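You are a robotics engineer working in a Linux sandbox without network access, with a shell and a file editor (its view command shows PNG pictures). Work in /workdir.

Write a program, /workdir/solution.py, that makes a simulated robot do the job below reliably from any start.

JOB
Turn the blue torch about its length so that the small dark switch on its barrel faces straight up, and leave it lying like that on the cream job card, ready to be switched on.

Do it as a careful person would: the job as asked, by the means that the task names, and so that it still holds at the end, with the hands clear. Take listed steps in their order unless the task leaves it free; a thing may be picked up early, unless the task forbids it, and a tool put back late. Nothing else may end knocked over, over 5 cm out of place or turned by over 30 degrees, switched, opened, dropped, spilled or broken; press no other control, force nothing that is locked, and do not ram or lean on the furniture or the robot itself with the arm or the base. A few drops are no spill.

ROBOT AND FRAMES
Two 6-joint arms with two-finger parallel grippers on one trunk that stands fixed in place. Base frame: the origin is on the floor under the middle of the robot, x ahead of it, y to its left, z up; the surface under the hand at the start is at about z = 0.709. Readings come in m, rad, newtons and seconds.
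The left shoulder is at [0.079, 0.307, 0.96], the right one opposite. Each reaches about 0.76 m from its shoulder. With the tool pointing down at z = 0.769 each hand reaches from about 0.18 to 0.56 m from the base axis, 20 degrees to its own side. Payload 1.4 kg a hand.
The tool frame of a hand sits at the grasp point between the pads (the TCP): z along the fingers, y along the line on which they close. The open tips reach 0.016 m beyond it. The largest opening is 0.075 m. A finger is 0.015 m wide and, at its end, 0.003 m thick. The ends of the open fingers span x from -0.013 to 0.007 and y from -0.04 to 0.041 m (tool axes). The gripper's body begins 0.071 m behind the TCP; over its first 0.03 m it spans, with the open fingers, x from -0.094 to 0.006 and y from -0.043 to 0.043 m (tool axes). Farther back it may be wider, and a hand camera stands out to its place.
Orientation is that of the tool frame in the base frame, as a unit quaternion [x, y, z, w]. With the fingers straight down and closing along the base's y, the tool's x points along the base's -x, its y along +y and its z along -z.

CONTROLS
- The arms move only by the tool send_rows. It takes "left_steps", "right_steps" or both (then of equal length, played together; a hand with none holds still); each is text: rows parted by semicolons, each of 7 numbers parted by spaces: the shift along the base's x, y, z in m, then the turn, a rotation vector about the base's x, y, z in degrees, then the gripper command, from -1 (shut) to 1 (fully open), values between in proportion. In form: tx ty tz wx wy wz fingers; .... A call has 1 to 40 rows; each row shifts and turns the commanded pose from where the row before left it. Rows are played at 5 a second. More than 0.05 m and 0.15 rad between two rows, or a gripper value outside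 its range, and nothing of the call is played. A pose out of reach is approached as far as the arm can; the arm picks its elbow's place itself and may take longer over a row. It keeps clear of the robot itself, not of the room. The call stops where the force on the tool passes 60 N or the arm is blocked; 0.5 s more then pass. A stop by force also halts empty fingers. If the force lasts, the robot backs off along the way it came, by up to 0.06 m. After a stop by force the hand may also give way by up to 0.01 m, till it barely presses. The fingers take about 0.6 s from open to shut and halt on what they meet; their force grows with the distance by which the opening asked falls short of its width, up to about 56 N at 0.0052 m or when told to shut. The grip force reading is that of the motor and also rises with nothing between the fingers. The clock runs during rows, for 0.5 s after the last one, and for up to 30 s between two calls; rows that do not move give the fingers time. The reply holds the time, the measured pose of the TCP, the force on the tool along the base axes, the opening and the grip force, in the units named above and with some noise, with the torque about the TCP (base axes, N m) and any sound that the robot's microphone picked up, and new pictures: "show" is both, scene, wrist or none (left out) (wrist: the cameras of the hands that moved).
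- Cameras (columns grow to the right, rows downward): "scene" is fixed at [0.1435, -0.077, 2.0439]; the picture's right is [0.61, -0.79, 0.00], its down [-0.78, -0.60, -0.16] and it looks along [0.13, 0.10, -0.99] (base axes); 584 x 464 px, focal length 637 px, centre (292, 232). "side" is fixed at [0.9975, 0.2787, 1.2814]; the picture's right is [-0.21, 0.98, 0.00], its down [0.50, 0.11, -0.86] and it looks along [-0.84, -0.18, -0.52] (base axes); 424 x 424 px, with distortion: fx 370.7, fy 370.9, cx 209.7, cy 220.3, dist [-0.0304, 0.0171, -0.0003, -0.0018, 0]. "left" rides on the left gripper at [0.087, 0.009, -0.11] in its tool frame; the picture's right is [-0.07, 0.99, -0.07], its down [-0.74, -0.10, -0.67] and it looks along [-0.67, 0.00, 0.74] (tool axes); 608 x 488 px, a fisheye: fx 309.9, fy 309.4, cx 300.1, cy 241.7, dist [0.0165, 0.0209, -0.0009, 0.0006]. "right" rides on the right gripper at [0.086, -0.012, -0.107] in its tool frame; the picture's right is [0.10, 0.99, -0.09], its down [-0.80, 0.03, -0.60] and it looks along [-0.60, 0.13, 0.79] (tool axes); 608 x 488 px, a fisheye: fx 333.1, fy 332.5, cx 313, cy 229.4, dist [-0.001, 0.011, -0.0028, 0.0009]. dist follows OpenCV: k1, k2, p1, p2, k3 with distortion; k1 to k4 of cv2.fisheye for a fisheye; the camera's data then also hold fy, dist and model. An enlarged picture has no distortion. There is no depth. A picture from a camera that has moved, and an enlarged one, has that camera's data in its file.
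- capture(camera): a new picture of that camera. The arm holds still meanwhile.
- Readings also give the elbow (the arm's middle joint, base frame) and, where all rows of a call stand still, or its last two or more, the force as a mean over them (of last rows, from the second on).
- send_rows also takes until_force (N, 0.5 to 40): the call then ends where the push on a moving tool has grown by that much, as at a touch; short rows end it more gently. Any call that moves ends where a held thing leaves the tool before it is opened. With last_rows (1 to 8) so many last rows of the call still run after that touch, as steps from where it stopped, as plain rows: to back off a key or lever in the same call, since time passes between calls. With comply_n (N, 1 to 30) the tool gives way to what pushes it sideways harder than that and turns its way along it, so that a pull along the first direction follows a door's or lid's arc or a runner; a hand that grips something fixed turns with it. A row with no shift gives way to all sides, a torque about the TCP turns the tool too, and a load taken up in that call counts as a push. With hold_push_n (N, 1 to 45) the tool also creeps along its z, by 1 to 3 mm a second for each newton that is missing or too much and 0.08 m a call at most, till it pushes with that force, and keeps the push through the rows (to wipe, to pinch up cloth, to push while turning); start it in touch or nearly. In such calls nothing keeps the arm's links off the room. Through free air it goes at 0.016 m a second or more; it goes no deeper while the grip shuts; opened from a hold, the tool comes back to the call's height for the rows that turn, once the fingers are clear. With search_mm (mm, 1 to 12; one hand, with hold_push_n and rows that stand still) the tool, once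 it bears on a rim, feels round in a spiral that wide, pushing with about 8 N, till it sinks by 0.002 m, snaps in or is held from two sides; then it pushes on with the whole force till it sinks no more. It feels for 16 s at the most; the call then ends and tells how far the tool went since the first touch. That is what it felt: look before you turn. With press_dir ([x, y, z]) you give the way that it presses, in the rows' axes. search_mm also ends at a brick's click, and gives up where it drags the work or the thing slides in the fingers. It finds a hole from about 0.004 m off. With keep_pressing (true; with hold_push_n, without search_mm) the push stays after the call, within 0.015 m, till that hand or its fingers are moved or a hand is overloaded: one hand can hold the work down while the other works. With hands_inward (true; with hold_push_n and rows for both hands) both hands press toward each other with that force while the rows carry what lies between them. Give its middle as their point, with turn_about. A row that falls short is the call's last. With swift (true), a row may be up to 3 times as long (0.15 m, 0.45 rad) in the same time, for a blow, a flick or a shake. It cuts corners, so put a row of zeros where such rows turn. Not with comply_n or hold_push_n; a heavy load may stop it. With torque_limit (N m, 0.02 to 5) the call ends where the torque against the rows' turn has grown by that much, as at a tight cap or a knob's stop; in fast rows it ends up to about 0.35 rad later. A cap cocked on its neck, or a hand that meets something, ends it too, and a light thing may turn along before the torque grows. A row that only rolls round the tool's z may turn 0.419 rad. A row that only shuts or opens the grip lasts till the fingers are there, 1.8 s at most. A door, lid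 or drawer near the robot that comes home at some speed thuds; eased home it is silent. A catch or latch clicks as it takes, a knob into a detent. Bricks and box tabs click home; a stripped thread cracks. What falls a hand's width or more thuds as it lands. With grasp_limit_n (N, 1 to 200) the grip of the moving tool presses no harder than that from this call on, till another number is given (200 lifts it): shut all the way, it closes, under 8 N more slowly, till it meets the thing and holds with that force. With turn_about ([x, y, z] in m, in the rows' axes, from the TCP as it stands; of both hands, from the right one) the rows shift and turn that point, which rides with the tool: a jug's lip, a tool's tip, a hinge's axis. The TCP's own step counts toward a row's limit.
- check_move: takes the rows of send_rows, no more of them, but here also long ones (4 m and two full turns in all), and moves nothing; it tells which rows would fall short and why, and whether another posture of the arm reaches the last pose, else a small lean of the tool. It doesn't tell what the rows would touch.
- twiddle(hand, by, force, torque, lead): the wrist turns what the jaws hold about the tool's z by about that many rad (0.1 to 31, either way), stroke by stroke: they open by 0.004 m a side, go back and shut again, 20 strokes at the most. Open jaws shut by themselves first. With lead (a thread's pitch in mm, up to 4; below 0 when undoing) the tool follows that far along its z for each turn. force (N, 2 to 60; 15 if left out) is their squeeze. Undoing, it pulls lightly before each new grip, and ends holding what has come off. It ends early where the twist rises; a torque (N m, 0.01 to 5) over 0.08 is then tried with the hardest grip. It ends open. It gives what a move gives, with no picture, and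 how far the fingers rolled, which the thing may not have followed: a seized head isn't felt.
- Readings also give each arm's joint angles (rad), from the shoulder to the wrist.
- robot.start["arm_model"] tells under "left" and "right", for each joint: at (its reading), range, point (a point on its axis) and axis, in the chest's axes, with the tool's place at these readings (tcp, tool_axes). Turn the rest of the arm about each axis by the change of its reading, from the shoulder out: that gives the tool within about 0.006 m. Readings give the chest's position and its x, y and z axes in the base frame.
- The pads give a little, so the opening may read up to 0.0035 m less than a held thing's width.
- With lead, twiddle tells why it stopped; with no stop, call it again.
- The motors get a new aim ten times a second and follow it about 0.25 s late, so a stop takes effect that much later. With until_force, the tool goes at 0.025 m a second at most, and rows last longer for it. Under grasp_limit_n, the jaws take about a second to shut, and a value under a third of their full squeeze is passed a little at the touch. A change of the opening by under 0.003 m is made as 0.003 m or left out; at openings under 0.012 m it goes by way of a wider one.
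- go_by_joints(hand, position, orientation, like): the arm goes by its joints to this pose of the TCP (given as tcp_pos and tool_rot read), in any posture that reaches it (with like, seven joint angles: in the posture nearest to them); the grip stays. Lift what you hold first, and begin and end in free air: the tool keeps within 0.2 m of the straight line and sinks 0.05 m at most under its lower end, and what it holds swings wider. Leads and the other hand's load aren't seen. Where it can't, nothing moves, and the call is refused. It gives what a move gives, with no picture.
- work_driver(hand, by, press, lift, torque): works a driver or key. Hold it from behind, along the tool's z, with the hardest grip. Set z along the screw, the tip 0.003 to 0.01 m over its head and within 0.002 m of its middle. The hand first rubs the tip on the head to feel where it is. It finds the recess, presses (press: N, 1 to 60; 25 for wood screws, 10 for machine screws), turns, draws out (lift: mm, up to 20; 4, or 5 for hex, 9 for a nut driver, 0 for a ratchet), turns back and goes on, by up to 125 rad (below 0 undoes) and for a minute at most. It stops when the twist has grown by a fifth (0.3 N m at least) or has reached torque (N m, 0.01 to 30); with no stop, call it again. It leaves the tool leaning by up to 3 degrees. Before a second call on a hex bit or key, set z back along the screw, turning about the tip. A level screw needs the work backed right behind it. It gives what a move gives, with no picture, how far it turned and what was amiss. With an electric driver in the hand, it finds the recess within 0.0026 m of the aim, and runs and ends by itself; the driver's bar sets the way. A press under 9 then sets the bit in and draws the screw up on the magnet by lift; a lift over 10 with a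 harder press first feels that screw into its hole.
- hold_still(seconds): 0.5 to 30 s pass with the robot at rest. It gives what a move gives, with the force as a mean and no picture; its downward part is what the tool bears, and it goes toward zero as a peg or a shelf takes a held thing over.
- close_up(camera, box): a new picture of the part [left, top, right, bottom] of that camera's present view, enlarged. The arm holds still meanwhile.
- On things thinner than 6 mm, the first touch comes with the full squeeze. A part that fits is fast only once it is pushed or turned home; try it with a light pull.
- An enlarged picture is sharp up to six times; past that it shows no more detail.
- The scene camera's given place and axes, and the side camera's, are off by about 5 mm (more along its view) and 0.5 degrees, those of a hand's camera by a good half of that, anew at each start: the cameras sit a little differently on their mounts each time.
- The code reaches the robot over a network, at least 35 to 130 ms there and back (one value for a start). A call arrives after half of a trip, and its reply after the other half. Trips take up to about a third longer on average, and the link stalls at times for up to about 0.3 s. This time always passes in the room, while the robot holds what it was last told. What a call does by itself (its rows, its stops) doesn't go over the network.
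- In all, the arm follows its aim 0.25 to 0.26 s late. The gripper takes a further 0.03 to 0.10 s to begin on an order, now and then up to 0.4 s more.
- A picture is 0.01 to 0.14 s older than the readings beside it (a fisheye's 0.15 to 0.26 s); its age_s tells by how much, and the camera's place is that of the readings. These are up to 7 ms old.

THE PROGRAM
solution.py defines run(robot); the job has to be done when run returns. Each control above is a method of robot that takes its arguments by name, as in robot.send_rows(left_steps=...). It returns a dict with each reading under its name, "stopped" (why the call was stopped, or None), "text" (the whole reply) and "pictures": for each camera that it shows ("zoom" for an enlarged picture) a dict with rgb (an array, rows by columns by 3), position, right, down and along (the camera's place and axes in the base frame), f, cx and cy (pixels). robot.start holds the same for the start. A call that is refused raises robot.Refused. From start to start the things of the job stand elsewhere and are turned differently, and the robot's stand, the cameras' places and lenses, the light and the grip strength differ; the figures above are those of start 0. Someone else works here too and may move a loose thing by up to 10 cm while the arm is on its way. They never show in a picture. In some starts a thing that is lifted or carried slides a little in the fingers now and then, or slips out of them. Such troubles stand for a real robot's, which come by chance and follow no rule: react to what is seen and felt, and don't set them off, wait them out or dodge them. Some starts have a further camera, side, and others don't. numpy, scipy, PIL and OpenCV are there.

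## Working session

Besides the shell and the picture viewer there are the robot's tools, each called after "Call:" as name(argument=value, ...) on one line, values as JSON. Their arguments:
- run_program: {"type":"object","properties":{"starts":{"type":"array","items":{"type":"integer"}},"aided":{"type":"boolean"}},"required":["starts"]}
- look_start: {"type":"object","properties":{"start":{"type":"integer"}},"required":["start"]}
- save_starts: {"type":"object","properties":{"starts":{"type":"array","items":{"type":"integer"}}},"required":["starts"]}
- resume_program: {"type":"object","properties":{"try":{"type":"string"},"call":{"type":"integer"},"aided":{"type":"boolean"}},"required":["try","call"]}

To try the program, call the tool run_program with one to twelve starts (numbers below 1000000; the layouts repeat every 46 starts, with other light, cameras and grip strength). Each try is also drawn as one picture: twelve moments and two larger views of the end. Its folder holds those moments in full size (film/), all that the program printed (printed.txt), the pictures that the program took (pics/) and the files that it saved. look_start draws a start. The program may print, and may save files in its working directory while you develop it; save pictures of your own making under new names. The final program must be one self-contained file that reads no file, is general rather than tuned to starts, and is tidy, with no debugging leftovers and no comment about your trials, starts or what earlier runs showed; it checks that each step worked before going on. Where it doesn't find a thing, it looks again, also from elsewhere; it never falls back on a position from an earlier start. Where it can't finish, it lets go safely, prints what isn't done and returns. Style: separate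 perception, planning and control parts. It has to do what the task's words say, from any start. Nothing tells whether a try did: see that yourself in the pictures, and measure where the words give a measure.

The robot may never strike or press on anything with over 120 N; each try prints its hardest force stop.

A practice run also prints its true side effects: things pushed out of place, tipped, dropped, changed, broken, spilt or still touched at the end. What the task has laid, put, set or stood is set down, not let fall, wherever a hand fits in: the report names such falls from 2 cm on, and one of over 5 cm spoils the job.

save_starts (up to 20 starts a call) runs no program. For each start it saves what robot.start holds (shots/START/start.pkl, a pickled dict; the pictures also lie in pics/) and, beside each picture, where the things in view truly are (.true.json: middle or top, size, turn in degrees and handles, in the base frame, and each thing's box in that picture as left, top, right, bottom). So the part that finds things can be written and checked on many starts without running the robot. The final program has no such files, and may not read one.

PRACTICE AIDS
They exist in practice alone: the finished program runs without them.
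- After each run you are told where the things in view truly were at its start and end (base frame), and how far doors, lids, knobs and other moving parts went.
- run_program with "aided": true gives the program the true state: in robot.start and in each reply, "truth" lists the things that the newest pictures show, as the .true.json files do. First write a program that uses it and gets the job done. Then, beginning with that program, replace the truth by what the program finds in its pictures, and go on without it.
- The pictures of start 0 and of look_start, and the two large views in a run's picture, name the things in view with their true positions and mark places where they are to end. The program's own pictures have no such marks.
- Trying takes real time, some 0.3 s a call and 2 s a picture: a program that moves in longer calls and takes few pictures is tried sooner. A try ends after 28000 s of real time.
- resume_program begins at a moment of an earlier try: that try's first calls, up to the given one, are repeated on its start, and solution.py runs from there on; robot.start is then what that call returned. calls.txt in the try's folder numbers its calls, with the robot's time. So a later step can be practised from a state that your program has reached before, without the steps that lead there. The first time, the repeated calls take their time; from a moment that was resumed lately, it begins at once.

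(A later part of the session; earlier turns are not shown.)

```bash
cd /workdir; cat src/p0_geometry.py; sed -n 1,330p src/p1_perception.py
```

```text
"""Lay the blue torch on the cream job card with its switch facing straight up.

Perception finds the torch, its switch, the card and the obstacles, and calibrates the hands against them.
Planning chooses grasps and placements that roll the switch toward the top. Control moves the soft arms.
The job looks, picks the torch up and puts it down again until the switch is seen to stay on top.
"""

from collections import Counter
from contextlib import suppress
from dataclasses import dataclass, replace

import cv2
import numpy as np
from scipy import ndimage
from scipy.optimize import least_squares
from scipy.spatial.transform import Rotation

# ======================================================================
# Geometry. Poses are 4 x 4 matrices; most functions take stacks of them.
# ======================================================================

DEG = np.pi / 180
X, Y, Z = np.eye(3)
SIDES = {"left": 1, "right": -1}
REAL_JOINTS = [0, 1, 3, 4, 5, 6]
FINGERS_DOWN = np.diag([-1.0, 1.0, -1.0, 1.0])
TIP_REACH = 0.016
FULL_OPENING = 0.075


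def wrap(angle):
    return (angle + np.pi) % (2 * np.pi) - np.pi


def norm(vectors):
    return np.linalg.norm(vectors, axis=-1)


def unit(vectors):
    return vectors / (norm(vectors)[..., None] + 1e-12)


def angle_about(axis, start, end):
    """Signed angle from start to end, seen along axis."""
    along = (start * end).sum(-1) - (start @ axis) * (end @ axis)
    return np.arctan2(np.cross(start, end) @ axis, along)


def shift(x=0.0, y=0.0, z=0.0):
    offset = np.stack(np.broadcast_arrays(x, y, z), -1)
    pose = np.tile(np.eye(4), offset.shape[:-1] + (1, 1))
    pose[..., :3, 3] = offset
    return pose


def turn(axis, angle, point=(0.0, 0.0, 0.0)):
    x, y, z = axis
    twist = np.array([[0, -z, y, 0], [z, 0, -x, 0], [-y, x, 0, 0], [0, 0, 0, 0.0]])
    twist[:3, 3] = -twist[:3, :3] @ point
    angle = np.asarray(angle)[..., None, None]
    return np.eye(4) + np.sin(angle) * twist + (1 - np.cos(angle)) * (twist @ twist)


def make_pose(position, rotation):
    pose = np.eye(4)
    pose[:3, :3], pose[:3, 3] = rotation.as_matrix(), position
    return pose


def apply(pose, points):
    return points @ np.swapaxes(pose[..., :3, :3], -1, -2) + pose[..., None, :3, 3]


class Arm:
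    """Kinematics of one arm: a swivel, three parallel hinges and a two-axis wrist."""

    def __init__(self, start, side):
        model = start["arm_model"][side]
        chest = np.array(start["chest position"])
        self.side = side
        self.zero = np.array(model["at"])[REAL_JOINTS]
        self.limits = np.array(model["range"])[REAL_JOINTS]
        self.axes = unit(np.array(model["axis"])[REAL_JOINTS])
        self.points = np.array(model["point"])[REAL_JOINTS] + chest
        self.tool = make_pose(model["tcp"] + chest, Rotation.from_matrix(np.transpose(model["tool_axes"])))
        self.wrist = self.points[4] + self.axes[4] * ((self.points[5] - self.points[4]) @ self.axes[4])

    def pose(self, joints):
        pose = self.tool
        for i in reversed(range(6)):
            pose = turn(self.axes[i], joints[..., i] - self.zero[i], self.points[i]) @ pose
        return pose

    def jacobian(self, joints, point=(0.0, 0.0, 0.0)):
        """How a point, given in the tool frame, moves with each joint."""
        return apply(self.pose(joints + 1e-4 * np.eye(6)) - self.pose(joints), np.array([point]))[:, 0].T / 1e-4

    def _in_plane(self, vectors):
        """Vectors as complex numbers that the hinges turn by a phase."""
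        return vectors @ Z + 1j * (vectors @ np.cross(self.axes[1], Z))

    def _bend_at_zero(self):
        upper, fore = self._in_plane(np.diff(self.points[1:4], axis=0))
        return np.angle(fore / upper)

    def solve(self, pose):
        """Elbow-up joint angles for a tool pose; slack() tells whether they are usable."""
        axes, points = self.axes, self.points
        motion = pose @ np.linalg.inv(self.tool)
        wrist = apply(motion, self.wrist[None])[..., 0, :]
        swivel = angle_about(axes[0], self.wrist - points[0], wrist - points[0])
        motion = turn(axes[0], -swivel, points[0]) @ motion
        wrist = apply(motion, self.wrist[None])[..., 0, :]
        last_axis = motion[..., :3, :3] @ axes[5]
        pitch = np.angle(self._in_plane(last_axis) / self._in_plane(axes[5]))
        upper, fore = self._in_plane(np.diff(points[1:4], axis=0))
        span = self._in_plane(wrist - points[1]) - self._in_plane(self.wrist - points[3]) * np.exp(1j * pitch)
        cosine = (abs(span) ** 2 - abs(upper) ** 2 - abs(fore) ** 2) / (2 * abs(upper * fore))
        elbow = np.arccos(np.clip(cosine, -1, 1)) - self._bend_at_zero()
        shoulder = np.angle(span / (upper + fore * np.exp(1j * elbow)))
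        motion = turn(axes[1], -pitch) @ motion
        sway = angle_about(axes[4], axes[5], motion[..., :3, :3] @ axes[5])
        motion = turn(axes[4], -sway) @ motion
        spin = angle_about(axes[5], axes[4], motion[..., :3, :3] @ axes[4])
        return self.zero + np.stack([swivel, shoulder, elbow, pitch - shoulder - elbow, sway, spin], -1)

    def slack(self, joints):
        """Angle left before a joint meets its end or the elbow is all but straight."""
        to_ends = np.minimum(joints - self.limits[:, 0], self.limits[:, 1] - joints).min(-1)
        return np.minimum(to_ends, joints[..., 2] - self.zero[2] + self._bend_at_zero() - 0.2)


# ======================================================================
# Perception
# ======================================================================

# Outline of the torch, in torch lengths: (distance from the lens, radius).
PROFILE = np.array([
    (0, 0), (0, 0.118), (0.012, 0.132), (0.225, 0.132), (0.26, 0.127), (0.365, 0.09),
    (0.85, 0.09), (0.87, 0.085), (0.895, 0.092), (0.98, 0.092), (0.997, 0.065), (1, 0)])
BARREL_RADIUS = 0.092
RESTING_HEIGHT = 0.119
RESTING_PITCH = 3 * DEG
USUAL_LENGTH = 0.165
USUAL_HAND_HEIGHT = 0.22
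USUAL_CARD = np.array([0.148, 0.105])
SWITCH_SPAN = (0.41, 0.52)
ROLLS = np.arange(-180, 180, 2) * DEG
SEARCH_RADIUS = 1.0
RIM_HEIGHT = 0.036


@dataclass
class Torch:
    """Its x runs from lens to tail; roll is the switch's angle from straight up about x."""
    centre: np.ndarray
    yaw: float
    pitch: float
    length: float
    roll: float = 0.0

    @classmethod
    def at(cls, pose, length):
        yaw, pitch, roll = Rotation.from_matrix(pose[:3, :3]).as_euler("ZYX")
        return cls(pose[:3, 3], yaw, pitch, length, roll)

    def level_pose(self):
        return shift(*self.centre) @ turn(Z, self.yaw) @ turn(Y, self.pitch)

    def pose(self):
        return self.level_pose() @ turn(X, self.roll)

    def axis_points(self, stations):
        return apply(self.level_pose(), np.outer(np.subtract(stations, 0.5) * self.length, X))

    def landmarks(self):
        return self.axis_points([0, 1])

    def is_near(self, other, distance):
        return norm(self.landmarks() - other.landmarks()).max() < distance and abs(wrap(self.roll - other.roll)) < 0.25


@dataclass
class Card:
    """Its x runs along the long side; it lies on the bench, so it also gives the bench's height."""
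    centre: np.ndarray
    yaw: float
    size: np.ndarray

    @classmethod
    def between(cls, corners):
        """From four corners in the order of landmarks()."""
        along = (corners[0] + corners[3] - corners[1] - corners[2]) / 2
        across = (corners[0] + corners[1] - corners[2] - corners[3]) / 2
        return cls(corners.mean(0), np.arctan2(along[1], along[0]), norm(np.array([along, across])))

    def pose(self):
        return shift(*self.centre) @ turn(Z, self.yaw)

    def landmarks(self):
        signs = np.array([(1, 1, 0), (-1, 1, 0), (-1, -1, 0), (1, -1, 0)])
        return apply(self.pose(), signs * np.append(self.size, 0) / 2)

    def inward(self, edge):
        """The direction onto the card across one of its long edges, which are called 1 and -1."""
        return np.multiply.outer(edge, self.pose()[:3, 1])

    def margin(self, points):
        """How far points lie inside the card's edge, seen from above."""
        local = (points - self.centre) @ self.pose()[:3, :2]
        return (self.size / 2 - abs(local)).min(-1)


class View:
    """One picture with its lens model and its colours measured against the grey of the room."""

    def __init__(self, camera, picture, joints=None):
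        self.camera, self.joints = camera, joints
        axes = np.column_stack([picture["right"], picture["down"], picture["along"]])
        self.read_pose = self.pose = make_pose(picture["position"], Rotation.from_matrix(axes))
        self.focal = np.array([picture["f"], picture.get("fy", picture["f"])])
        self.middle = np.array([picture["cx"], picture["cy"]]) - 0.5
        self.fisheye = picture.get("model") == "fisheye"
        self.distortion = np.array(picture.get("dist", np.zeros(5)), float)

        image = cv2.GaussianBlur(picture["rgb"].astype(np.float32), (0, 0), 0.7)
        self.extent = np.array(image.shape[1::-1])
        samples = image[::3, ::3].reshape(-1, 3) + 1
        grey = np.median(samples, 0)
        for spread in (0.3, 0.15):
            ratio = samples / grey
            plain = (np.ptp(ratio, axis=1) <= spread * ratio.max(1)) & (abs(ratio.mean(1) - 1.3) < 0.6)
            grey = np.median(samples[plain], 0) if plain.any() else grey
        red, green, blue = np.moveaxis(image / grey, -1, 0)
        self.light = (red + green) / 2
        self.blue = blue - red
        self.tint = self.blue / (blue + red + 0.3)
        self.pink = (red - green) / (red + green + 0.3)
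        self.teal = (green - red) / np.maximum(self.blue, 0.01)

    def _distort(self, flat):
        x, y = np.moveaxis(flat, -1, 0)
        square = x * x + y * y
        if self.fisheye:
            return flat * np.polyval([*self.distortion[::-1], 1], square)[..., None]
        k1, k2, p1, p2, k3 = self.distortion
        gain = np.polyval([k3, k2, k1, 1], np.minimum(square, 1)) + 2 * (p1 * y + p2 * x)
        return flat * gain[..., None] + square[..., None] * [p2, p1]

    def rays(self, pixels):
        """Unit rays through pixels, in the camera's axes."""
        flat = seen = (pixels - self.middle) / self.focal
        for _ in range(12):
            flat = flat + 0.7 * (seen - self._distort(flat))
        angle = (norm(flat) if self.fisheye else np.arctan(norm(flat)))[..., None]
        return np.concatenate([unit(flat) * np.sin(angle), np.cos(angle)], -1)

    def bearings(self, points):
        return unit((points - self.pose[:3, 3]) @ self.pose[:3, :3])

    def project(self, points):
        rays = self.bearings(points)
        angle = np.minimum(np.arctan2(norm(rays[..., :2]), rays[..., 2]), 1.5)[..., None]
        flat = unit(rays[..., :2]) * (angle if self.fisheye else np.tan(angle))
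        return self._distort(flat) * self.focal + self.middle

    def on_plane(self, pixels, height):
        rays = self.rays(pixels) @ self.pose[:3, :3].T
        return self.pose[:3, 3] + rays * (height - self.pose[2, 3]) / np.minimum(rays[..., 2:], -0.05)

    def pixel_size(self, point):
        return norm(point - self.pose[:3, 3]) / self.focal[0]

    def frames(self, pixels, border=4):
        return ((pixels >= border) & (pixels < self.extent - border)).all(-1)


def sample(image, pixels):
    return ndimage.map_coordinates(image, [pixels[..., 1], pixels[..., 0]], order=1, mode="nearest")


def blobs(mask, least):
    """The connected parts of a mask that have at least so many pixels."""
    labels, _ = ndimage.label(mask)
    return [labels == label for label in np.flatnonzero(np.bincount(labels.ravel()) >= least) if label]


def outline(view, mask, strength):
    """Sub-pixel points, with tangents, where strength falls off at the rim of a mask."""
    points, tangents = [np.zeros((0, 2))], [np.zeros((0, 2))]
    steps = np.arange(-3, 3.1, 0.5)
    for contour in cv2.findContours(mask.astype(np.uint8), cv2.RETR_EXTERNAL, cv2.CHAIN_APPROX_NONE)[0]:
        rim = contour[:, 0].astype(float)
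        if len(rim) < 30:
            continue
        tangent = unit(ndimage.gaussian_filter1d(rim, 2.5, axis=0, order=1, mode="wrap"))
        outward = tangent[:, ::-1] * [-1, 1]
        fall = -np.diff(sample(strength, rim[:, None] + steps[:, None] * outward[:, None]))
        weight = np.maximum(fall, 0) ** 2 + 1e-12
        edge = rim + outward * (weight @ (steps[1:] - 0.25) / weight.sum(1))[:, None]
        points.append(edge[view.frames(rim)])
        tangents.append(tangent[view.frames(rim)])
    return np.concatenate(points), np.concatenate(tangents)


def profile_distances(step=0.004):
    """Table of the signed distance to PROFILE, for stations from -1 to 2 and radii up to 1."""
    grid = np.stack(np.meshgrid(np.arange(-1, 2, step), np.arange(0, 1, step), indexing="ij"), -1)
    distance = np.full(grid.shape[:2], np.inf)
    for start, stretch in zip(PROFILE, np.diff(PROFILE, axis=0)):
        share = np.clip((grid - start) @ stretch / (stretch @ stretch), 0, 1)
        distance = np.minimum(distance, norm(grid - start - share[..., None] * stretch))
    inside = grid[..., 1] < np.interp(grid[..., 0], *PROFILE[1:].T, left=0)
    table = np.where(inside, -distance, distance)
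    return lambda station, radius: sample(table, np.stack([radius, station + 1], -1) / step)


DISTANCE_TO_PROFILE = profile_distances()


def silhouette_gaps(view, rays, torch):
    """By how many pixels each ray passes outside the torch (below zero: inside)."""
    camera = np.linalg.inv(torch.level_pose()) @ view.pose
    origin, rays = camera[:3, 3] / torch.length + X / 2, rays @ camera[:3, :3].T
    crossing = -(rays[:, 1:] @ origin[1:]) / ((rays[:, 1:] ** 2).sum(1) + 1e-9)
    nearest = np.outer(np.clip(origin[0] + crossing * rays[:, 0], 0, 1), X)
    depth, span = ((nearest - origin) * rays).sum(1), 0.35
    for count in (25, 9, 9):
        depths = depth[:, None] + np.linspace(-span, span, count)
        points = origin + depths[..., None] * rays[:, None]
        gaps = DISTANCE_TO_PROFILE(points[..., 0], norm(points[..., 1:]))
        depth, span = depths[np.arange(len(rays)), gaps.argmin(1)], span * 2 / (count - 1)
    return gaps.min(1) / np.maximum(depth, 0.2) * view.focal[0]


def fit_torch(view, rays, guess):
    """Fit the torch's silhouette to outline rays; gives the torch and a score of at most 1.

    Rays inside the silhouette may come from what hides the torch, so they count far less than rays outside.
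    """
    def build(values):
        return replace(guess, centre=guess.centre + values[:3], yaw=guess.yaw + values[3],
                       pitch=guess.pitch + values[4])

    def residuals(values, scale):
        gaps = silhouette_gaps(view, rays, build(values)) / scale
        return np.append(gaps / (1 + gaps ** 2) ** np.where(gaps > 0, 0.25, 0.5), values[4] / (2 * DEG))

    pixels = guess.length / view.pixel_size(guess.centre)
    tolerance = 0.7 + 0.004 * pixels
    values = np.zeros(5)
    for scale in (0.15 * pixels, 0.03 * pixels, 0.7 * tolerance):
        values = least_squares(residuals, values, args=(scale,), x_scale=[0.01] * 3 + [0.1] * 2,
                               ftol=1e-3, max_nfev=20).x
    torch = build(values)
    gaps = silhouette_gaps(view, rays, torch)
    return torch, np.mean(abs(gaps) < tolerance) - 2 * np.mean(gaps > 2 * tolerance)


def blue_blobs(view):
    """Patches of the torch's blue, which is lighter and less green than the blue of crates and bins."""
    for blob in blobs(ndimage.binary_opening((view.tint > 0.14) & (view.teal < 0.6) & (view.blue > 0.2)), 150):
        strength = np.percentile(view.blue[blob], 75)
        if strength > 0.5:
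            bright = ndimage.binary_opening(blob & (view.blue > 0.3 * strength))
            yield from blobs(ndimage.binary_fill_holes(ndimage.binary_closing(bright, iterations=2)), 150)


def outline_rays(view, blob):
    edge, _ = outline(view, blob, view.blue)
    return view.rays(edge[::len(edge) // 120 + 1])


def covered_share(view, blob, torch):
    """How much of the torch's length falls on the blob."""
    pixels = view.project(torch.axis_points(np.linspace(0.08, 0.97, 20)))
    return np.mean(view.frames(pixels, 0) & (sample(blob.astype(np.float32), pixels) > 0.5))


def find_torch(view, bench, length, least_score=0.6):
    """The blue shape in a view that has the outline and about the size of the lying torch."""
    best, best_score = None, least_score
    height = bench + 0.03
    for blob in blue_blobs(view):
        area = view.on_plane(np.argwhere(blob)[::5, ::-1], height)
        middle = area.mean(0)
        along, across = np.linalg.svd(area - middle, full_matrices=False)[2][:2]
        reach = (area - middle) @ along
        rays = outline_rays(view, blob)
        slender = 0.6 < np.ptp(reach) / length < 1.7 and np.ptp(area @ across) < 0.7 * length
        if not slender or len(rays) < 40 or np.median(view.teal[blob]) > 0.42 or norm(middle[:2]) > SEARCH_RADIUS:
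            continue
        middle = middle + along * (reach.max() + reach.min()) / 2
        for tail in (along, -along):
            torch, score = fit_torch(view, rays, Torch(middle, np.arctan2(tail[1], tail[0]), RESTING_PITCH, length))
            nearness = (view.pose[2, 3] - torch.centre[2]) / (view.pose[2, 3] - height)
            if score > best_score and 0.65 < nearness < 1.5 and covered_share(view, blob, torch) >= 0.85:
                best, best_score = torch, score
    return best


def track_torch(view, expected, least_score=0.5):
    """The torch where it is about as expected, also if fingers or the picture's edge hide part of it."""
    parts = [blob for blob in blue_blobs(view) if covered_share(view, blob, expected) > 0]
    if not parts:
        return None
    blob = np.any(parts, axis=0)
    edge, tangents = (part[::len(part) // 250 + 1] for part in outline(view, blob, view.blue))
    rays, beyond = view.rays(edge), view.rays(edge + tangents[:, ::-1] * [-1, 1])
    near = silhouette_gaps(view, rays, expected) * view.pixel_size(expected.centre) < 0.025
    if near.sum() < 40:
        return None
    torch, _ = fit_torch(view, rays[near], expected)
    gaps = silhouette_gaps(view, rays, torch)
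    round_lens = (gaps < 0) & (silhouette_gaps(view, beyond, torch) < gaps)
    if (near & ~round_lens).sum() < 40:
        return None
    torch, score = fit_torch(view, rays[near & ~round_lens], torch)
    return torch if score > least_score and covered_share(view, blob, torch) >= 0.6 else None


def switch_evidence(view, torch):
    """For each of ROLLS: above zero where the barrel is dark at the switch's station, below where it is blue."""
    pose = torch.level_pose()
    radial = turn(X, ROLLS)[:, :3, 2]

    def blueness(stations):
        rings = (np.subtract(stations, 0.5)[:, None, None] * X + 0.096 * radial) * torch.length
        pixels = view.project(apply(pose, rings))
        return sample(view.blue, pixels) * view.frames(pixels, 0)

    beside = blueness([SWITCH_SPAN[0] - 0.04, SWITCH_SPAN[1] + 0.07]).min(0)
    dark = 1 - blueness(np.linspace(*SWITCH_SPAN, 9)[2:-2]).mean(0) / np.maximum(beside, 0.1)
    facing = radial @ pose[:3, :3].T @ unit(view.pose[:3, 3] - torch.centre)
    weight = np.clip((facing - 0.3) / 0.2, 0, 1) * (beside > 0.4) * 0.001 / view.pixel_size(torch.centre)
    return weight * (np.clip(dark, 0, 1) - 0.5)


def switch_roll(evidence):
    """The angle of the dark patch in summed evidence, or None if no switch shows."""
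    smooth = ndimage.gaussian_filter1d(evidence, 3, mode="wrap")
    if smooth.max() < 0.08:
        return None
    near = abs(wrap(ROLLS - ROLLS[smooth.argmax()])) < 40 * DEG
    dark = np.clip(evidence / smooth.max(), 0, 0.4)
    return np.angle((dark * near) @ np.exp(1j * ROLLS))


def card_sides(view, blob, bench):
    """Four lines around a pale blob on the bench, as (normal, offset, whether a real edge was seen)."""
    pixels, tangents = outline(view, blob, view.light)
    if len(pixels) < 60:
        return None
    points = view.on_plane(pixels, bench)
    grain = view.pixel_size(points.mean(0))
    normals = unit(np.cross(view.on_plane(pixels + tangents, bench) - points, Z))[:, :2]
    points = points[:, :2]
    hull = cv2.convexHull(points.astype(np.float32))
    outer = np.array([cv2.pointPolygonTest(hull, tuple(point), True) for point in points]) < 2 * grain
    heading = np.angle(((normals[outer] @ [1, 1j]) ** 4).sum()) / 4
    sides = []
    for angle in heading + np.arange(4) * np.pi / 2:
```

```bash
cd /workdir; sed -n 330,600p src/p1_perception.py
```

```text
    for angle in heading + np.arange(4) * np.pi / 2:
        outward = np.array([np.cos(angle), np.sin(angle)])
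        side = (outward, (points @ outward).max(), False)
        edge = points[outer & (normals @ outward > np.cos(20 * DEG))]
        if len(edge) >= 12:
            dx, dy, *through = cv2.fitLine((edge / grain).astype(np.float32), cv2.DIST_WELSCH, 0.7, 0.01, 1e-4)[:, 0]
            normal = np.array([dy, -dx]) * np.sign(outward @ [dy, -dx])
            offset = normal @ through * grain
            on_line = edge[abs(edge @ normal - offset) < grain]
            if len(on_line) >= 12 and np.ptp(on_line @ [dx, dy]) > 0.03 and normal @ outward > np.cos(12 * DEG):
                side = (normal, offset, True)
        sides.append(side)
    return sides


def pale_blobs(view):
    """Bright patches at several thresholds; parts that only the torch and its shadow divide count as one."""
    from_blue = ndimage.distance_transform_edt(~ndimage.binary_opening(view.tint > 0.08))
    for level in (1.45, 1.8, 2.3):
        pale = ndimage.binary_opening((view.light > level) & (abs(view.tint + 0.09) < 0.15))
        pale = ndimage.binary_fill_holes(pale)
        yield from blobs(pale, 500)
        for shadow_width in (3, 14):
            for blob in blobs(pale | (from_blue <= shadow_width), 500):
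                if len(parts := blobs(blob & pale, 60)) > 1:
                    yield np.any(parts, axis=0)


def find_card(view, bench, size, tolerance):
    """Corners of the printed cream rectangle of about that size, and whether all its edges were seen."""
    best, best_score = (None, False), -np.inf
    for blob in pale_blobs(view):
        sides = card_sides(view, blob, bench)
        if sides is None:
            continue
        normals, offsets, seen = map(np.array, zip(*sides))
        corners = np.array([[*np.linalg.solve(normals[[i - 1, i]], offsets[[i - 1, i]]), bench] for i in range(4)])
        if np.diff(Card.between(corners).size) > 0:
            corners = np.roll(corners, 1, axis=0)
        card = Card.between(corners)
        scale = card.size / size
        whole = seen.all() and abs(scale - 1).max() < tolerance and np.ptp(scale) < tolerance / 2
        if seen.sum() < 2 or scale.max() > 1 + tolerance or scale.prod() < 0.5:
            continue
        grid = np.mgrid[-0.44:0.45:0.02, -0.42:0.43:0.03, 0:1].reshape(3, -1).T * np.append(card.size, 0)
        pixels = view.project(apply(card.pose(), grid))
        inside = sample(blob.astype(np.float32), pixels) > 0.99
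        if inside.mean() + 0.3 * np.mean(sample(view.tint, pixels) > 0.14) < 0.4:
            continue
        pixels = pixels[inside]
        paper = cv2.morphologyEx(view.light, cv2.MORPH_CLOSE, np.ones((9, 9)))
        ink = np.mean(sample(view.light, pixels) < 0.88 * sample(paper, pixels))
        cream = -np.percentile(sample(view.tint, pixels), 25)
        score = 2 * whole + inside.mean() - np.ptp(scale) - abs(scale - 1).max()
        if ink > 0.03 and cream > 0.03 and np.median(sample(view.pink, pixels)) < 0.055 and score > best_score:
            best, best_score = (corners, whole), score
    return best


def consensus(levers, gaps, damping, tolerance=0.0008, least=30):
    """A small move for which levers @ move matches most gaps. A hidden edge makes a gap too small, but none too large."""
    def solve(rows):
        weights = np.swapaxes(levers[rows], -1, -2)
        return np.linalg.solve(weights @ levers[rows] + np.diag(damping ** 2), weights @ gaps[rows, None])[..., 0]

    if len(gaps) < least:
        return None
    guesses = solve(np.random.default_rng(0).integers(len(gaps), size=(500, 4))) @ levers.T
    agree = abs(gaps - guesses) < tolerance
    best = agree[np.argmax(agree.sum(1) - (gaps > guesses + 2 * tolerance).sum(1) - abs(guesses).max(1) / tolerance)]
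    return solve(best) if best.sum() >= least else None


def track_card(view, expected):
    """The card where it lies within a centimetre of the expected place, from whichever of its edges show."""
    corners = expected.landmarks()
    sides = np.roll(corners, -1, axis=0) - corners
    points = np.concatenate(corners + np.linspace(0.08, 0.92, 40)[:, None, None] * sides)
    outward = np.tile(unit(np.cross(sides, Z)), (40, 1))
    steps = np.arange(-0.015, 0.015, 0.0004)
    pixels = view.project(points[:, None] + steps[:, None] * outward[:, None])
    brightest_beyond = np.maximum.accumulate(sample(view.light, pixels)[:, ::-1], axis=1)[:, ::-1]
    fall = brightest_beyond[:, :-4] - brightest_beyond[:, 4:]
    clear = (view.frames(pixels) & (sample(view.tint, pixels) < 0.14)).all(1)
    clear &= fall.max(1) > 0.3 * brightest_beyond[:, 0]
    gaps = steps[2:-2][fall.argmax(1)][clear]
    rays = points - view.pose[:3, 3]
    levers = np.column_stack([outward[:, :2], -(outward * rays).sum(1) / rays[:, 2],
                              np.cross(points - expected.centre, outward)[:, 2]])[clear]
    move = consensus(levers, gaps, np.array([0.1, 0.1, 0.7, 0.005]))
    if move is None:
        return None
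    return replace(expected, centre=expected.centre + [*move[:2], 0], yaw=expected.yaw + move[3])


class Survey:
    """Bundle adjustment of joint offsets, camera mounts, bench height and the things' sizes and places.

    Each thing has a list of places: a sighting that contradicts the earlier ones opens a new place.
    """

    JOINT_SPREAD = np.array([1.5, 1.5, 2, 3, 3, 3.5]) * DEG
    PLAY_SPREAD = np.full(6, 0.15 * DEG)
    HAND_MOUNT_SPREAD = np.array([0.003] * 3 + [0.3 * DEG] * 3)
    FIXED_MOUNT_SPREAD = np.array([0.005, 0.005, 0.01] + [0.5 * DEG] * 3)
    PIXEL_NOISE = {"card": 0.4, "torch": 1.5}

    def __init__(self, arms):
        self.arms = arms
        self.start_over()

    def start_over(self):
        bench = min(arm.tool[2, 3] for arm in self.arms.values()) - USUAL_HAND_HEIGHT
        self.priors = {"bench": ([bench], [0.06]), "card scale": ([1], [0.07]), "length": ([USUAL_LENGTH], [0.015])}
        self.priors.update({side: (np.zeros(6), self.JOINT_SPREAD) for side in self.arms})
        self.values = {name: np.array(mean) for name, (mean, _) in self.priors.items()}
        self.sightings = []
        self.places = {}
        self.misfit = 0.0

    @property
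    def bench(self):
        return self.values["bench"][0]

    @property
    def length(self):
        return self.values["length"][0]

    @property
    def card_size(self):
        return self.values["card scale"] * USUAL_CARD

    def joint_offsets(self, side):
        return self.values[side]

    def camera_pose(self, view, values=None):
        values = values or self.values
        mount = values.get(("mount", view.camera), np.zeros(6))
        pose = view.read_pose @ make_pose(mount[:3], Rotation.from_rotvec(mount[3:]))
        if view.joints is None:
            return pose
        joints = view.joints + values[view.camera] + values.get(view, 0)
        true, read = self.arms[view.camera].pose(np.array([joints, view.joints]))
        return true @ np.linalg.solve(read, pose)

    def thing(self, kind):
        return self._thing_at(self.places[kind], self.values) if kind in self.places else None

    def views_of(self, kind):
        """The views that show a thing at its latest place."""
        return [view for view, seen in self.sightings if self.places.get(kind) in seen]

    def add(self, view):
        """Use whatever the view shows in full; tells whether it showed anything that fits."""
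        found = {}
        corners, whole = find_card(view, self.bench, self.card_size, 0.3)
        if whole:
            found["card"] = corners
        torch = find_torch(view, self.bench, self.length, 0.75)
        if torch:
            found["torch"] = torch.landmarks()
        known = set(found) & set(self.places)
        for moved in (set(), {"torch"}, {"card"}, {"card", "torch"}):
            if found and moved <= known and self._try_adding(view, found, known - moved):
                return True
        return False

    def _try_adding(self, view, found, unmoved):
        priors, places, seen = dict(self.priors), dict(self.places), {}
        on_hand = view.joints is not None
        priors["mount", view.camera] = (np.zeros(6), self.HAND_MOUNT_SPREAD if on_hand else self.FIXED_MOUNT_SPREAD)
        if on_hand:
            priors[view] = (np.zeros(6), self.PLAY_SPREAD)
        for kind, points in found.items():
            yaw = angle_about(Z, X, points[0] - points[1] if kind == "card" else points[1] - points[0])
            if kind not in unmoved:
                places[kind] = (kind, len(self.sightings))
                count = 3 if kind == "card" else 5
                priors[places[kind]] = ([*points.mean(0)[:2], yaw, 0.03, RESTING_PITCH][:count],
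                                        [0.3, 0.3, 1, 0.015, 1 * DEG][:count])
            elif kind == "card" and np.cos(yaw - self.thing(kind).yaw) < 0:
                points = np.roll(points, 2, axis=0)
            seen[places[kind]] = view.bearings(points)
        sightings = [(earlier, shown) for earlier, shown in self.sightings
                     if on_hand or earlier.camera != view.camera or shown.keys() != seen.keys()] + [(view, seen)]
        values, misfit = self._solve(priors, sightings)
        if misfit > self.misfit + 60:
            return False
        self.priors, self.places, self.sightings, self.values, self.misfit = priors, places, sightings, values, misfit
        for earlier, _ in sightings:
            earlier.pose = self.camera_pose(earlier)
        return True

    @staticmethod
    def _thing_at(place, values):
        x, y, yaw, *rest = values[place]
        bench = values["bench"][0]
        if place[0] == "card":
            return Card(np.array([x, y, bench]), yaw, values["card scale"] * USUAL_CARD)
        return Torch(np.array([x, y, bench + rest[0]]), yaw, rest[1], values["length"][0])

    def _solve(self, priors, sightings):
        means, spreads = (np.concatenate(part) for part in zip(*priors.values()))
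        cuts = np.cumsum([len(mean) for mean, _ in priors.values()])

        def unpack(scaled):
            return dict(zip(priors, np.split(means + scaled * spreads, cuts)))

        def residuals(scaled):
            values, errors = unpack(scaled), [scaled]
            places = {place for _, seen in sightings for place in seen}
            landmarks = {place: self._thing_at(place, values).landmarks() for place in places}
            for view, seen in sightings:
                camera = self.camera_pose(view, values)
                for place, bearings in seen.items():
                    expected = unit((landmarks[place] - camera[:3, 3]) @ camera[:3, :3])
                    errors.append((expected - bearings).ravel() * view.focal[0] / self.PIXEL_NOISE[place[0]])
            return np.concatenate(errors)

        start = np.concatenate([self.values.get(name, mean) for name, (mean, _) in priors.items()])
        result = least_squares(residuals, (start - means) / spreads, method="lm", ftol=1e-3)
        return unpack(result.x), 2 * result.cost


class Obstacles:
    """Distance to what may stand on the bench, from an overhead view.

    Dark areas count as trays, and so do thin bright lines such as the bench's worn edge. Coloured things, and
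    whatever lies out of the picture ahead of the parked hands, count as being as tall as the picture allows.
    """

    CELL = RIM_HEIGHT / 4
    TALLEST = 0.245
    PARKED_REACH = 0.39

    def __init__(self, view, card, torch):
        light = ndimage.median_filter(view.light, 5)
        dark = ndimage.binary_opening(light < 0.62 * np.median(light), iterations=2).astype(np.uint8)
        lines = sum(blobs(ndimage.white_tophat(view.light, 7) > 0.25, 100), np.zeros_like(light))
        coloured = np.zeros_like(dark)
        for blob in blobs(ndimage.binary_opening((view.tint > 0.085) | (view.tint < -0.21), iterations=2), 200):
            blob = ndimage.binary_dilation(ndimage.binary_fill_holes(blob), iterations=3)
            if covered_share(view, blob, torch) < 0.2:
                cv2.fillConvexPoly(coloured, cv2.convexHull(cv2.findNonZero(blob.astype(np.uint8))), 1)
            else:
                dark[blob] = 0
        self.corner = np.array([0.1, -0.55, card.centre[2]])
        offsets = np.moveaxis(np.mgrid[:100, :122, :36], 0, -1) * self.CELL
        points = self.corner + offsets
        pixels = view.project(points)
        ahead = (points[..., 0] > self.PARKED_REACH) & (card.margin(points) < -0.04)
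        heights = np.where(view.frames(pixels, 0), sample(self.TALLEST * coloured + RIM_HEIGHT * dark, pixels),
                           self.TALLEST * ahead)
        on_line = (sample(ndimage.maximum_filter(lines, 3), pixels) > 0) & (card.margin(points) < -0.012)
        filled = offsets[..., 2] < np.clip(heights, RIM_HEIGHT * on_line, self.TALLEST) + self.CELL / 2
        self.field = ndimage.distance_transform_edt(np.cumprod(filled, axis=2) == 0) * self.CELL

    def distance(self, points):
        cells = np.moveaxis((points - self.corner) / self.CELL, -1, 0)
        return ndimage.map_coordinates(self.field, cells, order=1, mode="nearest")

    def free_radius(self, points):
        """Level distance from points on the bench to the nearest tray or taller thing, up to a few centimetres."""
        above = points * [1, 1, 0] + (self.corner[2] + 2 * RIM_HEIGHT) * Z
        return np.sqrt(np.maximum(self.distance(above) ** 2 - RIM_HEIGHT ** 2, 0))
```

```bash
cd /workdir; ls; ls -d */*035* 2>/dev/null; ls dev
```

```text
dev
pics
runs
shots
solution.py
src
start0
runs/035_start106
runs/035_start47
runs/035_start48
runs/035_start51
runs/035_start53
runs/035_start62
runs/035_start66
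runs/035_start71
a.txt
b.txt
build.sh
c.png
cam.py
crops.py
d.png
data.py
e1.py
e2.py
e3.py
ed.py
exp_base.py
exp_servo.py
fitq.py
flow.py
heel.npy
hooks.py
kin.py
list.py
mont.py
p.sh
pnp.pkl
pnp.py
prof.py
scene0.png
scene1.png
scene2.png
sol.py
sol_old.py
src_v1
src_v2
src_v3
src_v4
src_v5
src_v6
src_v7
stats.py
summ.py
t_asym.py
t_card.py
t_card2.py
t_ch.py
t_dbg.py
t_det.py
t_det2.py
t_drift.py
t_edge.py
t_fall.py
t_far.py
t_find.py
t_flex.py
t_fz.py
t_gap.py
t_heel.py
t_id.py
t_id2.py
t_id3.py
t_id4.py
t_k.py
t_lag.py
t_lay.py
t_lean.py
t_lift.py
t_moves.py
t_near.py
t_pic.py
t_pick.py
t_plan.py
t_rel.py
t_room.py
t_seq.py
t_slide.py
t_sw.py
t_teal.py
t_top.py
t_tune.py
t_views.py
t_whole.py
t_whole2.py
t_zoom.py
tf.py
tune_all.npy
tune_body.py
viz.py
x_bal.py
x_chock.py
x_id.py
x_id2.py
x_id3.py
x_room.py
x_tune.py
x_two.py
```

```bash
cd /workdir; ls runs/035_start66 runs/035_start66/pics | head -120; cut -c1-200 runs/035_start66/printed.txt | head -90
```

```text
runs/035_start66:
calls.txt
film
film.png
log.pkl
pics
printed.txt
solution.py

runs/035_start66/pics:
000_left.json
000_left.png
000_right.json
000_right.png
000_scene.json
000_scene.png
000_side.json
000_side.png
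004_scene.json
004_scene.png
006_left.json
006_left.png
009_right.json
009_right.png
012_right.json
012_right.png
016_right.json
016_right.png
019_right.json
019_right.png
022_right.json
022_right.png
025_right.json
025_right.png
030_left.json
030_left.png
033_left.json
033_left.png
035_left.json
035_left.png
038_left.json
038_left.png
040_left.json
040_left.png
043_left.json
043_left.png
046_scene.json
046_scene.png
051_left.json
051_left.png
054_left.json
054_left.png
079_left.json
079_left.png
095_left.json
095_left.png
121_left.json
121_left.png
126_right.json
126_right.png
129_scene.json
129_scene.png
132_right.json
132_right.png
135_scene.json
135_scene.png
138_right.json
138_right.png
141_scene.json
141_scene.png
144_right.json
144_right.png
147_scene.json
147_scene.png
150_right.json
150_right.png
153_scene.json
153_scene.png
156_right.json
156_right.png
159_scene.json
159_scene.png
162_right.json
162_right.png
165_scene.json
165_scene.png
168_right.json
168_right.png
171_scene.json
171_scene.png
174_right.json
174_right.png
176_scene.json
176_scene.png
179_right.json
179_right.png
181_scene.json
181_scene.png
184_right.json
184_right.png
186_scene.json
186_scene.png
189_right.json
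189_right.png
  add scene ['card', 'torch'] set() 1.2
  add left ['card'] {'card'} 9.6
[9] v0 scene torch [0.714 0.046 0.852] yaw -5.7 pitch 3.0 roll 21.3 | err [-8.9  2.6 22.1] 0.3 tilt 0  sc 0.43
survey bench 0.8226 L 0.1620 [0.1558 0.1105] | err card [-2.5  4.  18.6] size [-3.2 -2.5] L 0.958
  add right ['card'] {'card'} 3.1
  add right ['card'] {'card'} 4.7
  add right ['card'] {'card'} 1.4
  add right ['card'] {'card'} 4.6
  add right ['card'] {'card'} 6.3
  add right ['card'] {'card'} 1.6
[48] v0 scene torch [0.722 0.036 0.832] yaw -6.1 pitch 3.0 roll 21.2 | err [-0.8 -6.7  1.6] -0.1 tilt 0  sc 0.24
survey bench 0.8013 L 0.1662 [0.1602 0.1137] | err card [ 1.5 -7.  -2.7] size [1.2 0.7] L 0.984
   right [-0.   0.   0.1  0.7  2.3 -0.8] [0.4 1.1 4.7] [-0.1  0.2  0.1]
  add left ['card', 'torch'] {'torch', 'card'} 11.5
  add left ['card'] {'card'} 13.6
  add left ['card'] {'card'} 6.8
  add left ['card'] {'card'} 14.7
  add left ['card'] {'card'} 8.6
  add left ['card'] {'card'} 7.1
[98] v14 scene torch [0.731 0.029 0.823] yaw -6.8 pitch 3.3 roll 20.9 | err [  7.6 -13.6  -6.5] -0.8 tilt 0  sc 0.89
      v14 scene card True [ 0.588 -0.05   0.801] -178.9 | err [ 1.5 -7.  -2.7]
grasp left pitch 50 lean -18 flip False at 0.17 cost 54.1 open False
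[108] v15 left torch [0.731 0.024 0.817] yaw -7.4 pitch 3.8 roll 20.9 | err [  7.6 -18.8 -12.8] -1.4 tilt 0 unseen sc 0.95
      settle [-0.5  1.2  0.7] F [-8.0, 2.5, -1.0] w 0.0470
[112] v16 left torch [0.73  0.029 0.821] yaw -6.8 pitch 3.3 roll 20.9 | err [  6.5 -14.3  -9.3] -0.8 tilt 0 unseen sc 0.98
      settle [-1.  -1.2 -2.9] F [7.3, -2.7, 0.1] w 0.0470
      creep [ 5.3 -0.4  3.8] F [-2.7, 1.6, 2.9] w 0.0470 [0.807, 0.852]
      shut 0.249 L F [0.6, 0.0, 3.3] w 0.0420
      settle [-0.7  0.3  2.1] F [-3.2, 1.8, -4.3] w 0.0420
      v17 left card True [ 0.591 -0.054  0.801] -178.6 | err [  4.9 -11.1  -2.7]
      hold [0. 0. 0.] aside 1.4 turn [0. 0. 0.]
  place edge None way 0 cost 36.2 [ 0.588 -0.048  0.821] yaw -66.3 pitch 3.0 roll 18.0 
      v18 left card True [ 0.592 -0.053  0.801] -180.0 | err [  6.4 -10.1  -2.7]
      hold [0. 0. 0.] aside 1.4 turn [0. 0. 0.]
      creep [-0.5 -0.2  0.5] F [4.1, -1.8, -1.4] w 0.0420 [0.811, 0.858]
      creep [12.5 -7.2 18.6] F [7.4, -1.5, 0.7] w 0.0420 [0.802, 0.853]
      relax F [-3.0, 1.2, -0.6] w 0.0420 tilt 2
      open tilt 0 jump [-1.8 -1.  -0.3]
      v19 left card True [ 0.592 -0.048  0.801] -179.8 | err [ 9.  -7.6 -2.7]
[184] v19 left torch [ 0.58  -0.036  0.817] yaw -67.1 pitch 3.1 roll 19.6 | err [ 9.2 -8.8 -9.1] -0.1 tilt 0 unseen sc 0.94
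grasp right pitch -42 lean 18 flip True at 0.46 cost 13.4 open True
Setback: the torch is no longer where it was.
[208] v21 scene torch [ 0.581 -0.04   0.805] yaw -67.8 pitch 0.5 roll 20.7 | err [ 10.3 -12.6 -20.5] -0.8 tilt 0  sc -0.15
      v21 scene card True [ 0.592 -0.048  0.801] -179.8 | err [ 9.  -7.6 -2.7]
grasp right pitch -42 lean 18 flip True at 0.46 cost 18.5 open True
Setback: the torch is no longer where it was.
[225] v23 scene torch [ 0.581 -0.04   0.806] yaw -67.8 pitch 0.5 roll 20.8 | err [ 10.2 -12.6 -20.4] -0.8 tilt 0  sc -0.15
      v23 scene card True [ 0.592 -0.048  0.801] -179.8 | err [ 9.  -7.6 -2.7]
grasp right pitch -42 lean 18 flip True at 0.46 cost 18.5 open True
Setback: the torch is no longer where it was.
[243] v25 scene torch [ 0.581 -0.04   0.805] yaw -67.8 pitch 0.6 roll 20.8 | err [ 10.3 -12.6 -20.7] -0.8 tilt 0  sc -0.13
      v25 scene card True [ 0.592 -0.048  0.801] -179.8 | err [ 9.  -7.6 -2.7]
grasp right pitch -42 lean 18 flip True at 0.46 cost 18.5 open True
Setback: the torch is no longer where it was.
[260] v27 scene torch [ 0.581 -0.04   0.806] yaw -67.8 pitch 0.6 roll 20.7 | err [ 10.2 -12.6 -20.4] -0.8 tilt 0  sc -0.15
      v27 scene card True [ 0.592 -0.048  0.801] -179.8 | err [ 9.  -7.6 -2.7]
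grasp right pitch -42 lean 18 flip True at 0.46 cost 18.5 open True
Setback: the torch is no longer where it was.
[277] v29 scene torch [ 0.581 -0.04   0.805] yaw -67.8 pitch 0.6 roll 20.6 | err [ 10.3 -12.6 -20.7] -0.8 tilt 0  sc -0.15
      v29 scene card True [ 0.592 -0.048  0.801] -179.8 | err [ 9.  -7.6 -2.7]
grasp right pitch -42 lean 18 flip True at 0.46 cost 18.5 open True
Setback: the torch is no longer where it was.
[294] v31 scene torch [ 0.581 -0.04   0.806] yaw -67.8 pitch 0.6 roll 20.7 | err [ 10.2 -12.6 -20.4] -0.8 tilt 0  sc -0.15
      v31 scene card True [ 0.592 -0.048  0.801] -179.8 | err [ 9.  -7.6 -2.7]
grasp right pitch -42 lean 18 flip True at 0.46 cost 18.5 open True
Setback: the torch is no longer where it was.
[312] v33 scene torch [ 0.581 -0.04   0.806] yaw -67.8 pitch 0.6 roll 20.8 | err [ 10.3 -12.6 -20.5] -0.8 tilt 0  sc -0.15
      v33 scene card True [ 0.592 -0.048  0.801] -179.8 | err [ 9.  -7.6 -2.7]
grasp right pitch -42 lean 18 flip True at 0.46 cost 18.5 open True
Setback: the torch is no longer where it was.
[330] v35 scene torch [ 0.581 -0.04   0.805] yaw -67.8 pitch 0.6 roll 20.7 | err [ 10.2 -12.6 -20.5] -0.8 tilt 0  sc -0.15
      v35 scene card True [ 0.592 -0.048  0.801] -179.8 | err [ 9.  -7.6 -2.7]
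grasp right pitch -42 lean 18 flip True at 0.46 cost 18.5 open True
Setback: the torch is no longer where it was.
[347] v37 scene torch [ 0.581 -0.04   0.805] yaw -67.8 pitch 0.6 roll 20.7 | err [ 10.3 -12.7 -20.7] -0.8 tilt 0  sc -0.10
      v37 scene card True [ 0.592 -0.048  0.801] -179.8 | err [ 9.  -7.6 -2.7]
grasp right pitch -42 lean 18 flip True at 0.46 cost 18.5 open True
Setback: the torch is no longer where it was.
[364] v39 scene torch [ 0.581 -0.04   0.805] yaw -67.8 pitch 0.6 roll 20.6 | err [ 10.3 -12.6 -20.7] -0.8 tilt 0  sc -0.13
      v39 scene card True [ 0.592 -0.048  0.801] -179.8 | err [ 9.  -7.6 -2.7]
grasp right pitch -42 lean 18 flip True at 0.46 cost 18.5 open True
Setback: the torch is no longer where it was.
[380] v41 scene torch [ 0.581 -0.04   0.805] yaw -67.8 pitch 0.5 roll 20.6 | err [ 10.3 -12.6 -20.7] -0.8 tilt 0  sc -0.15
      v41 scene card True [ 0.592 -0.048  0.801] -179.8 | err [ 9.  -7.6 -2.7]
grasp right pitch -42 lean 18 flip True at 0.46 cost 18.5 open True
Setback: the torch is no longer where it was.
Not done: the switch does not face straight up.
clock 396.7 cpu 35 real 346 views 43 moves 99
                                                                                                                                                                                                        
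```

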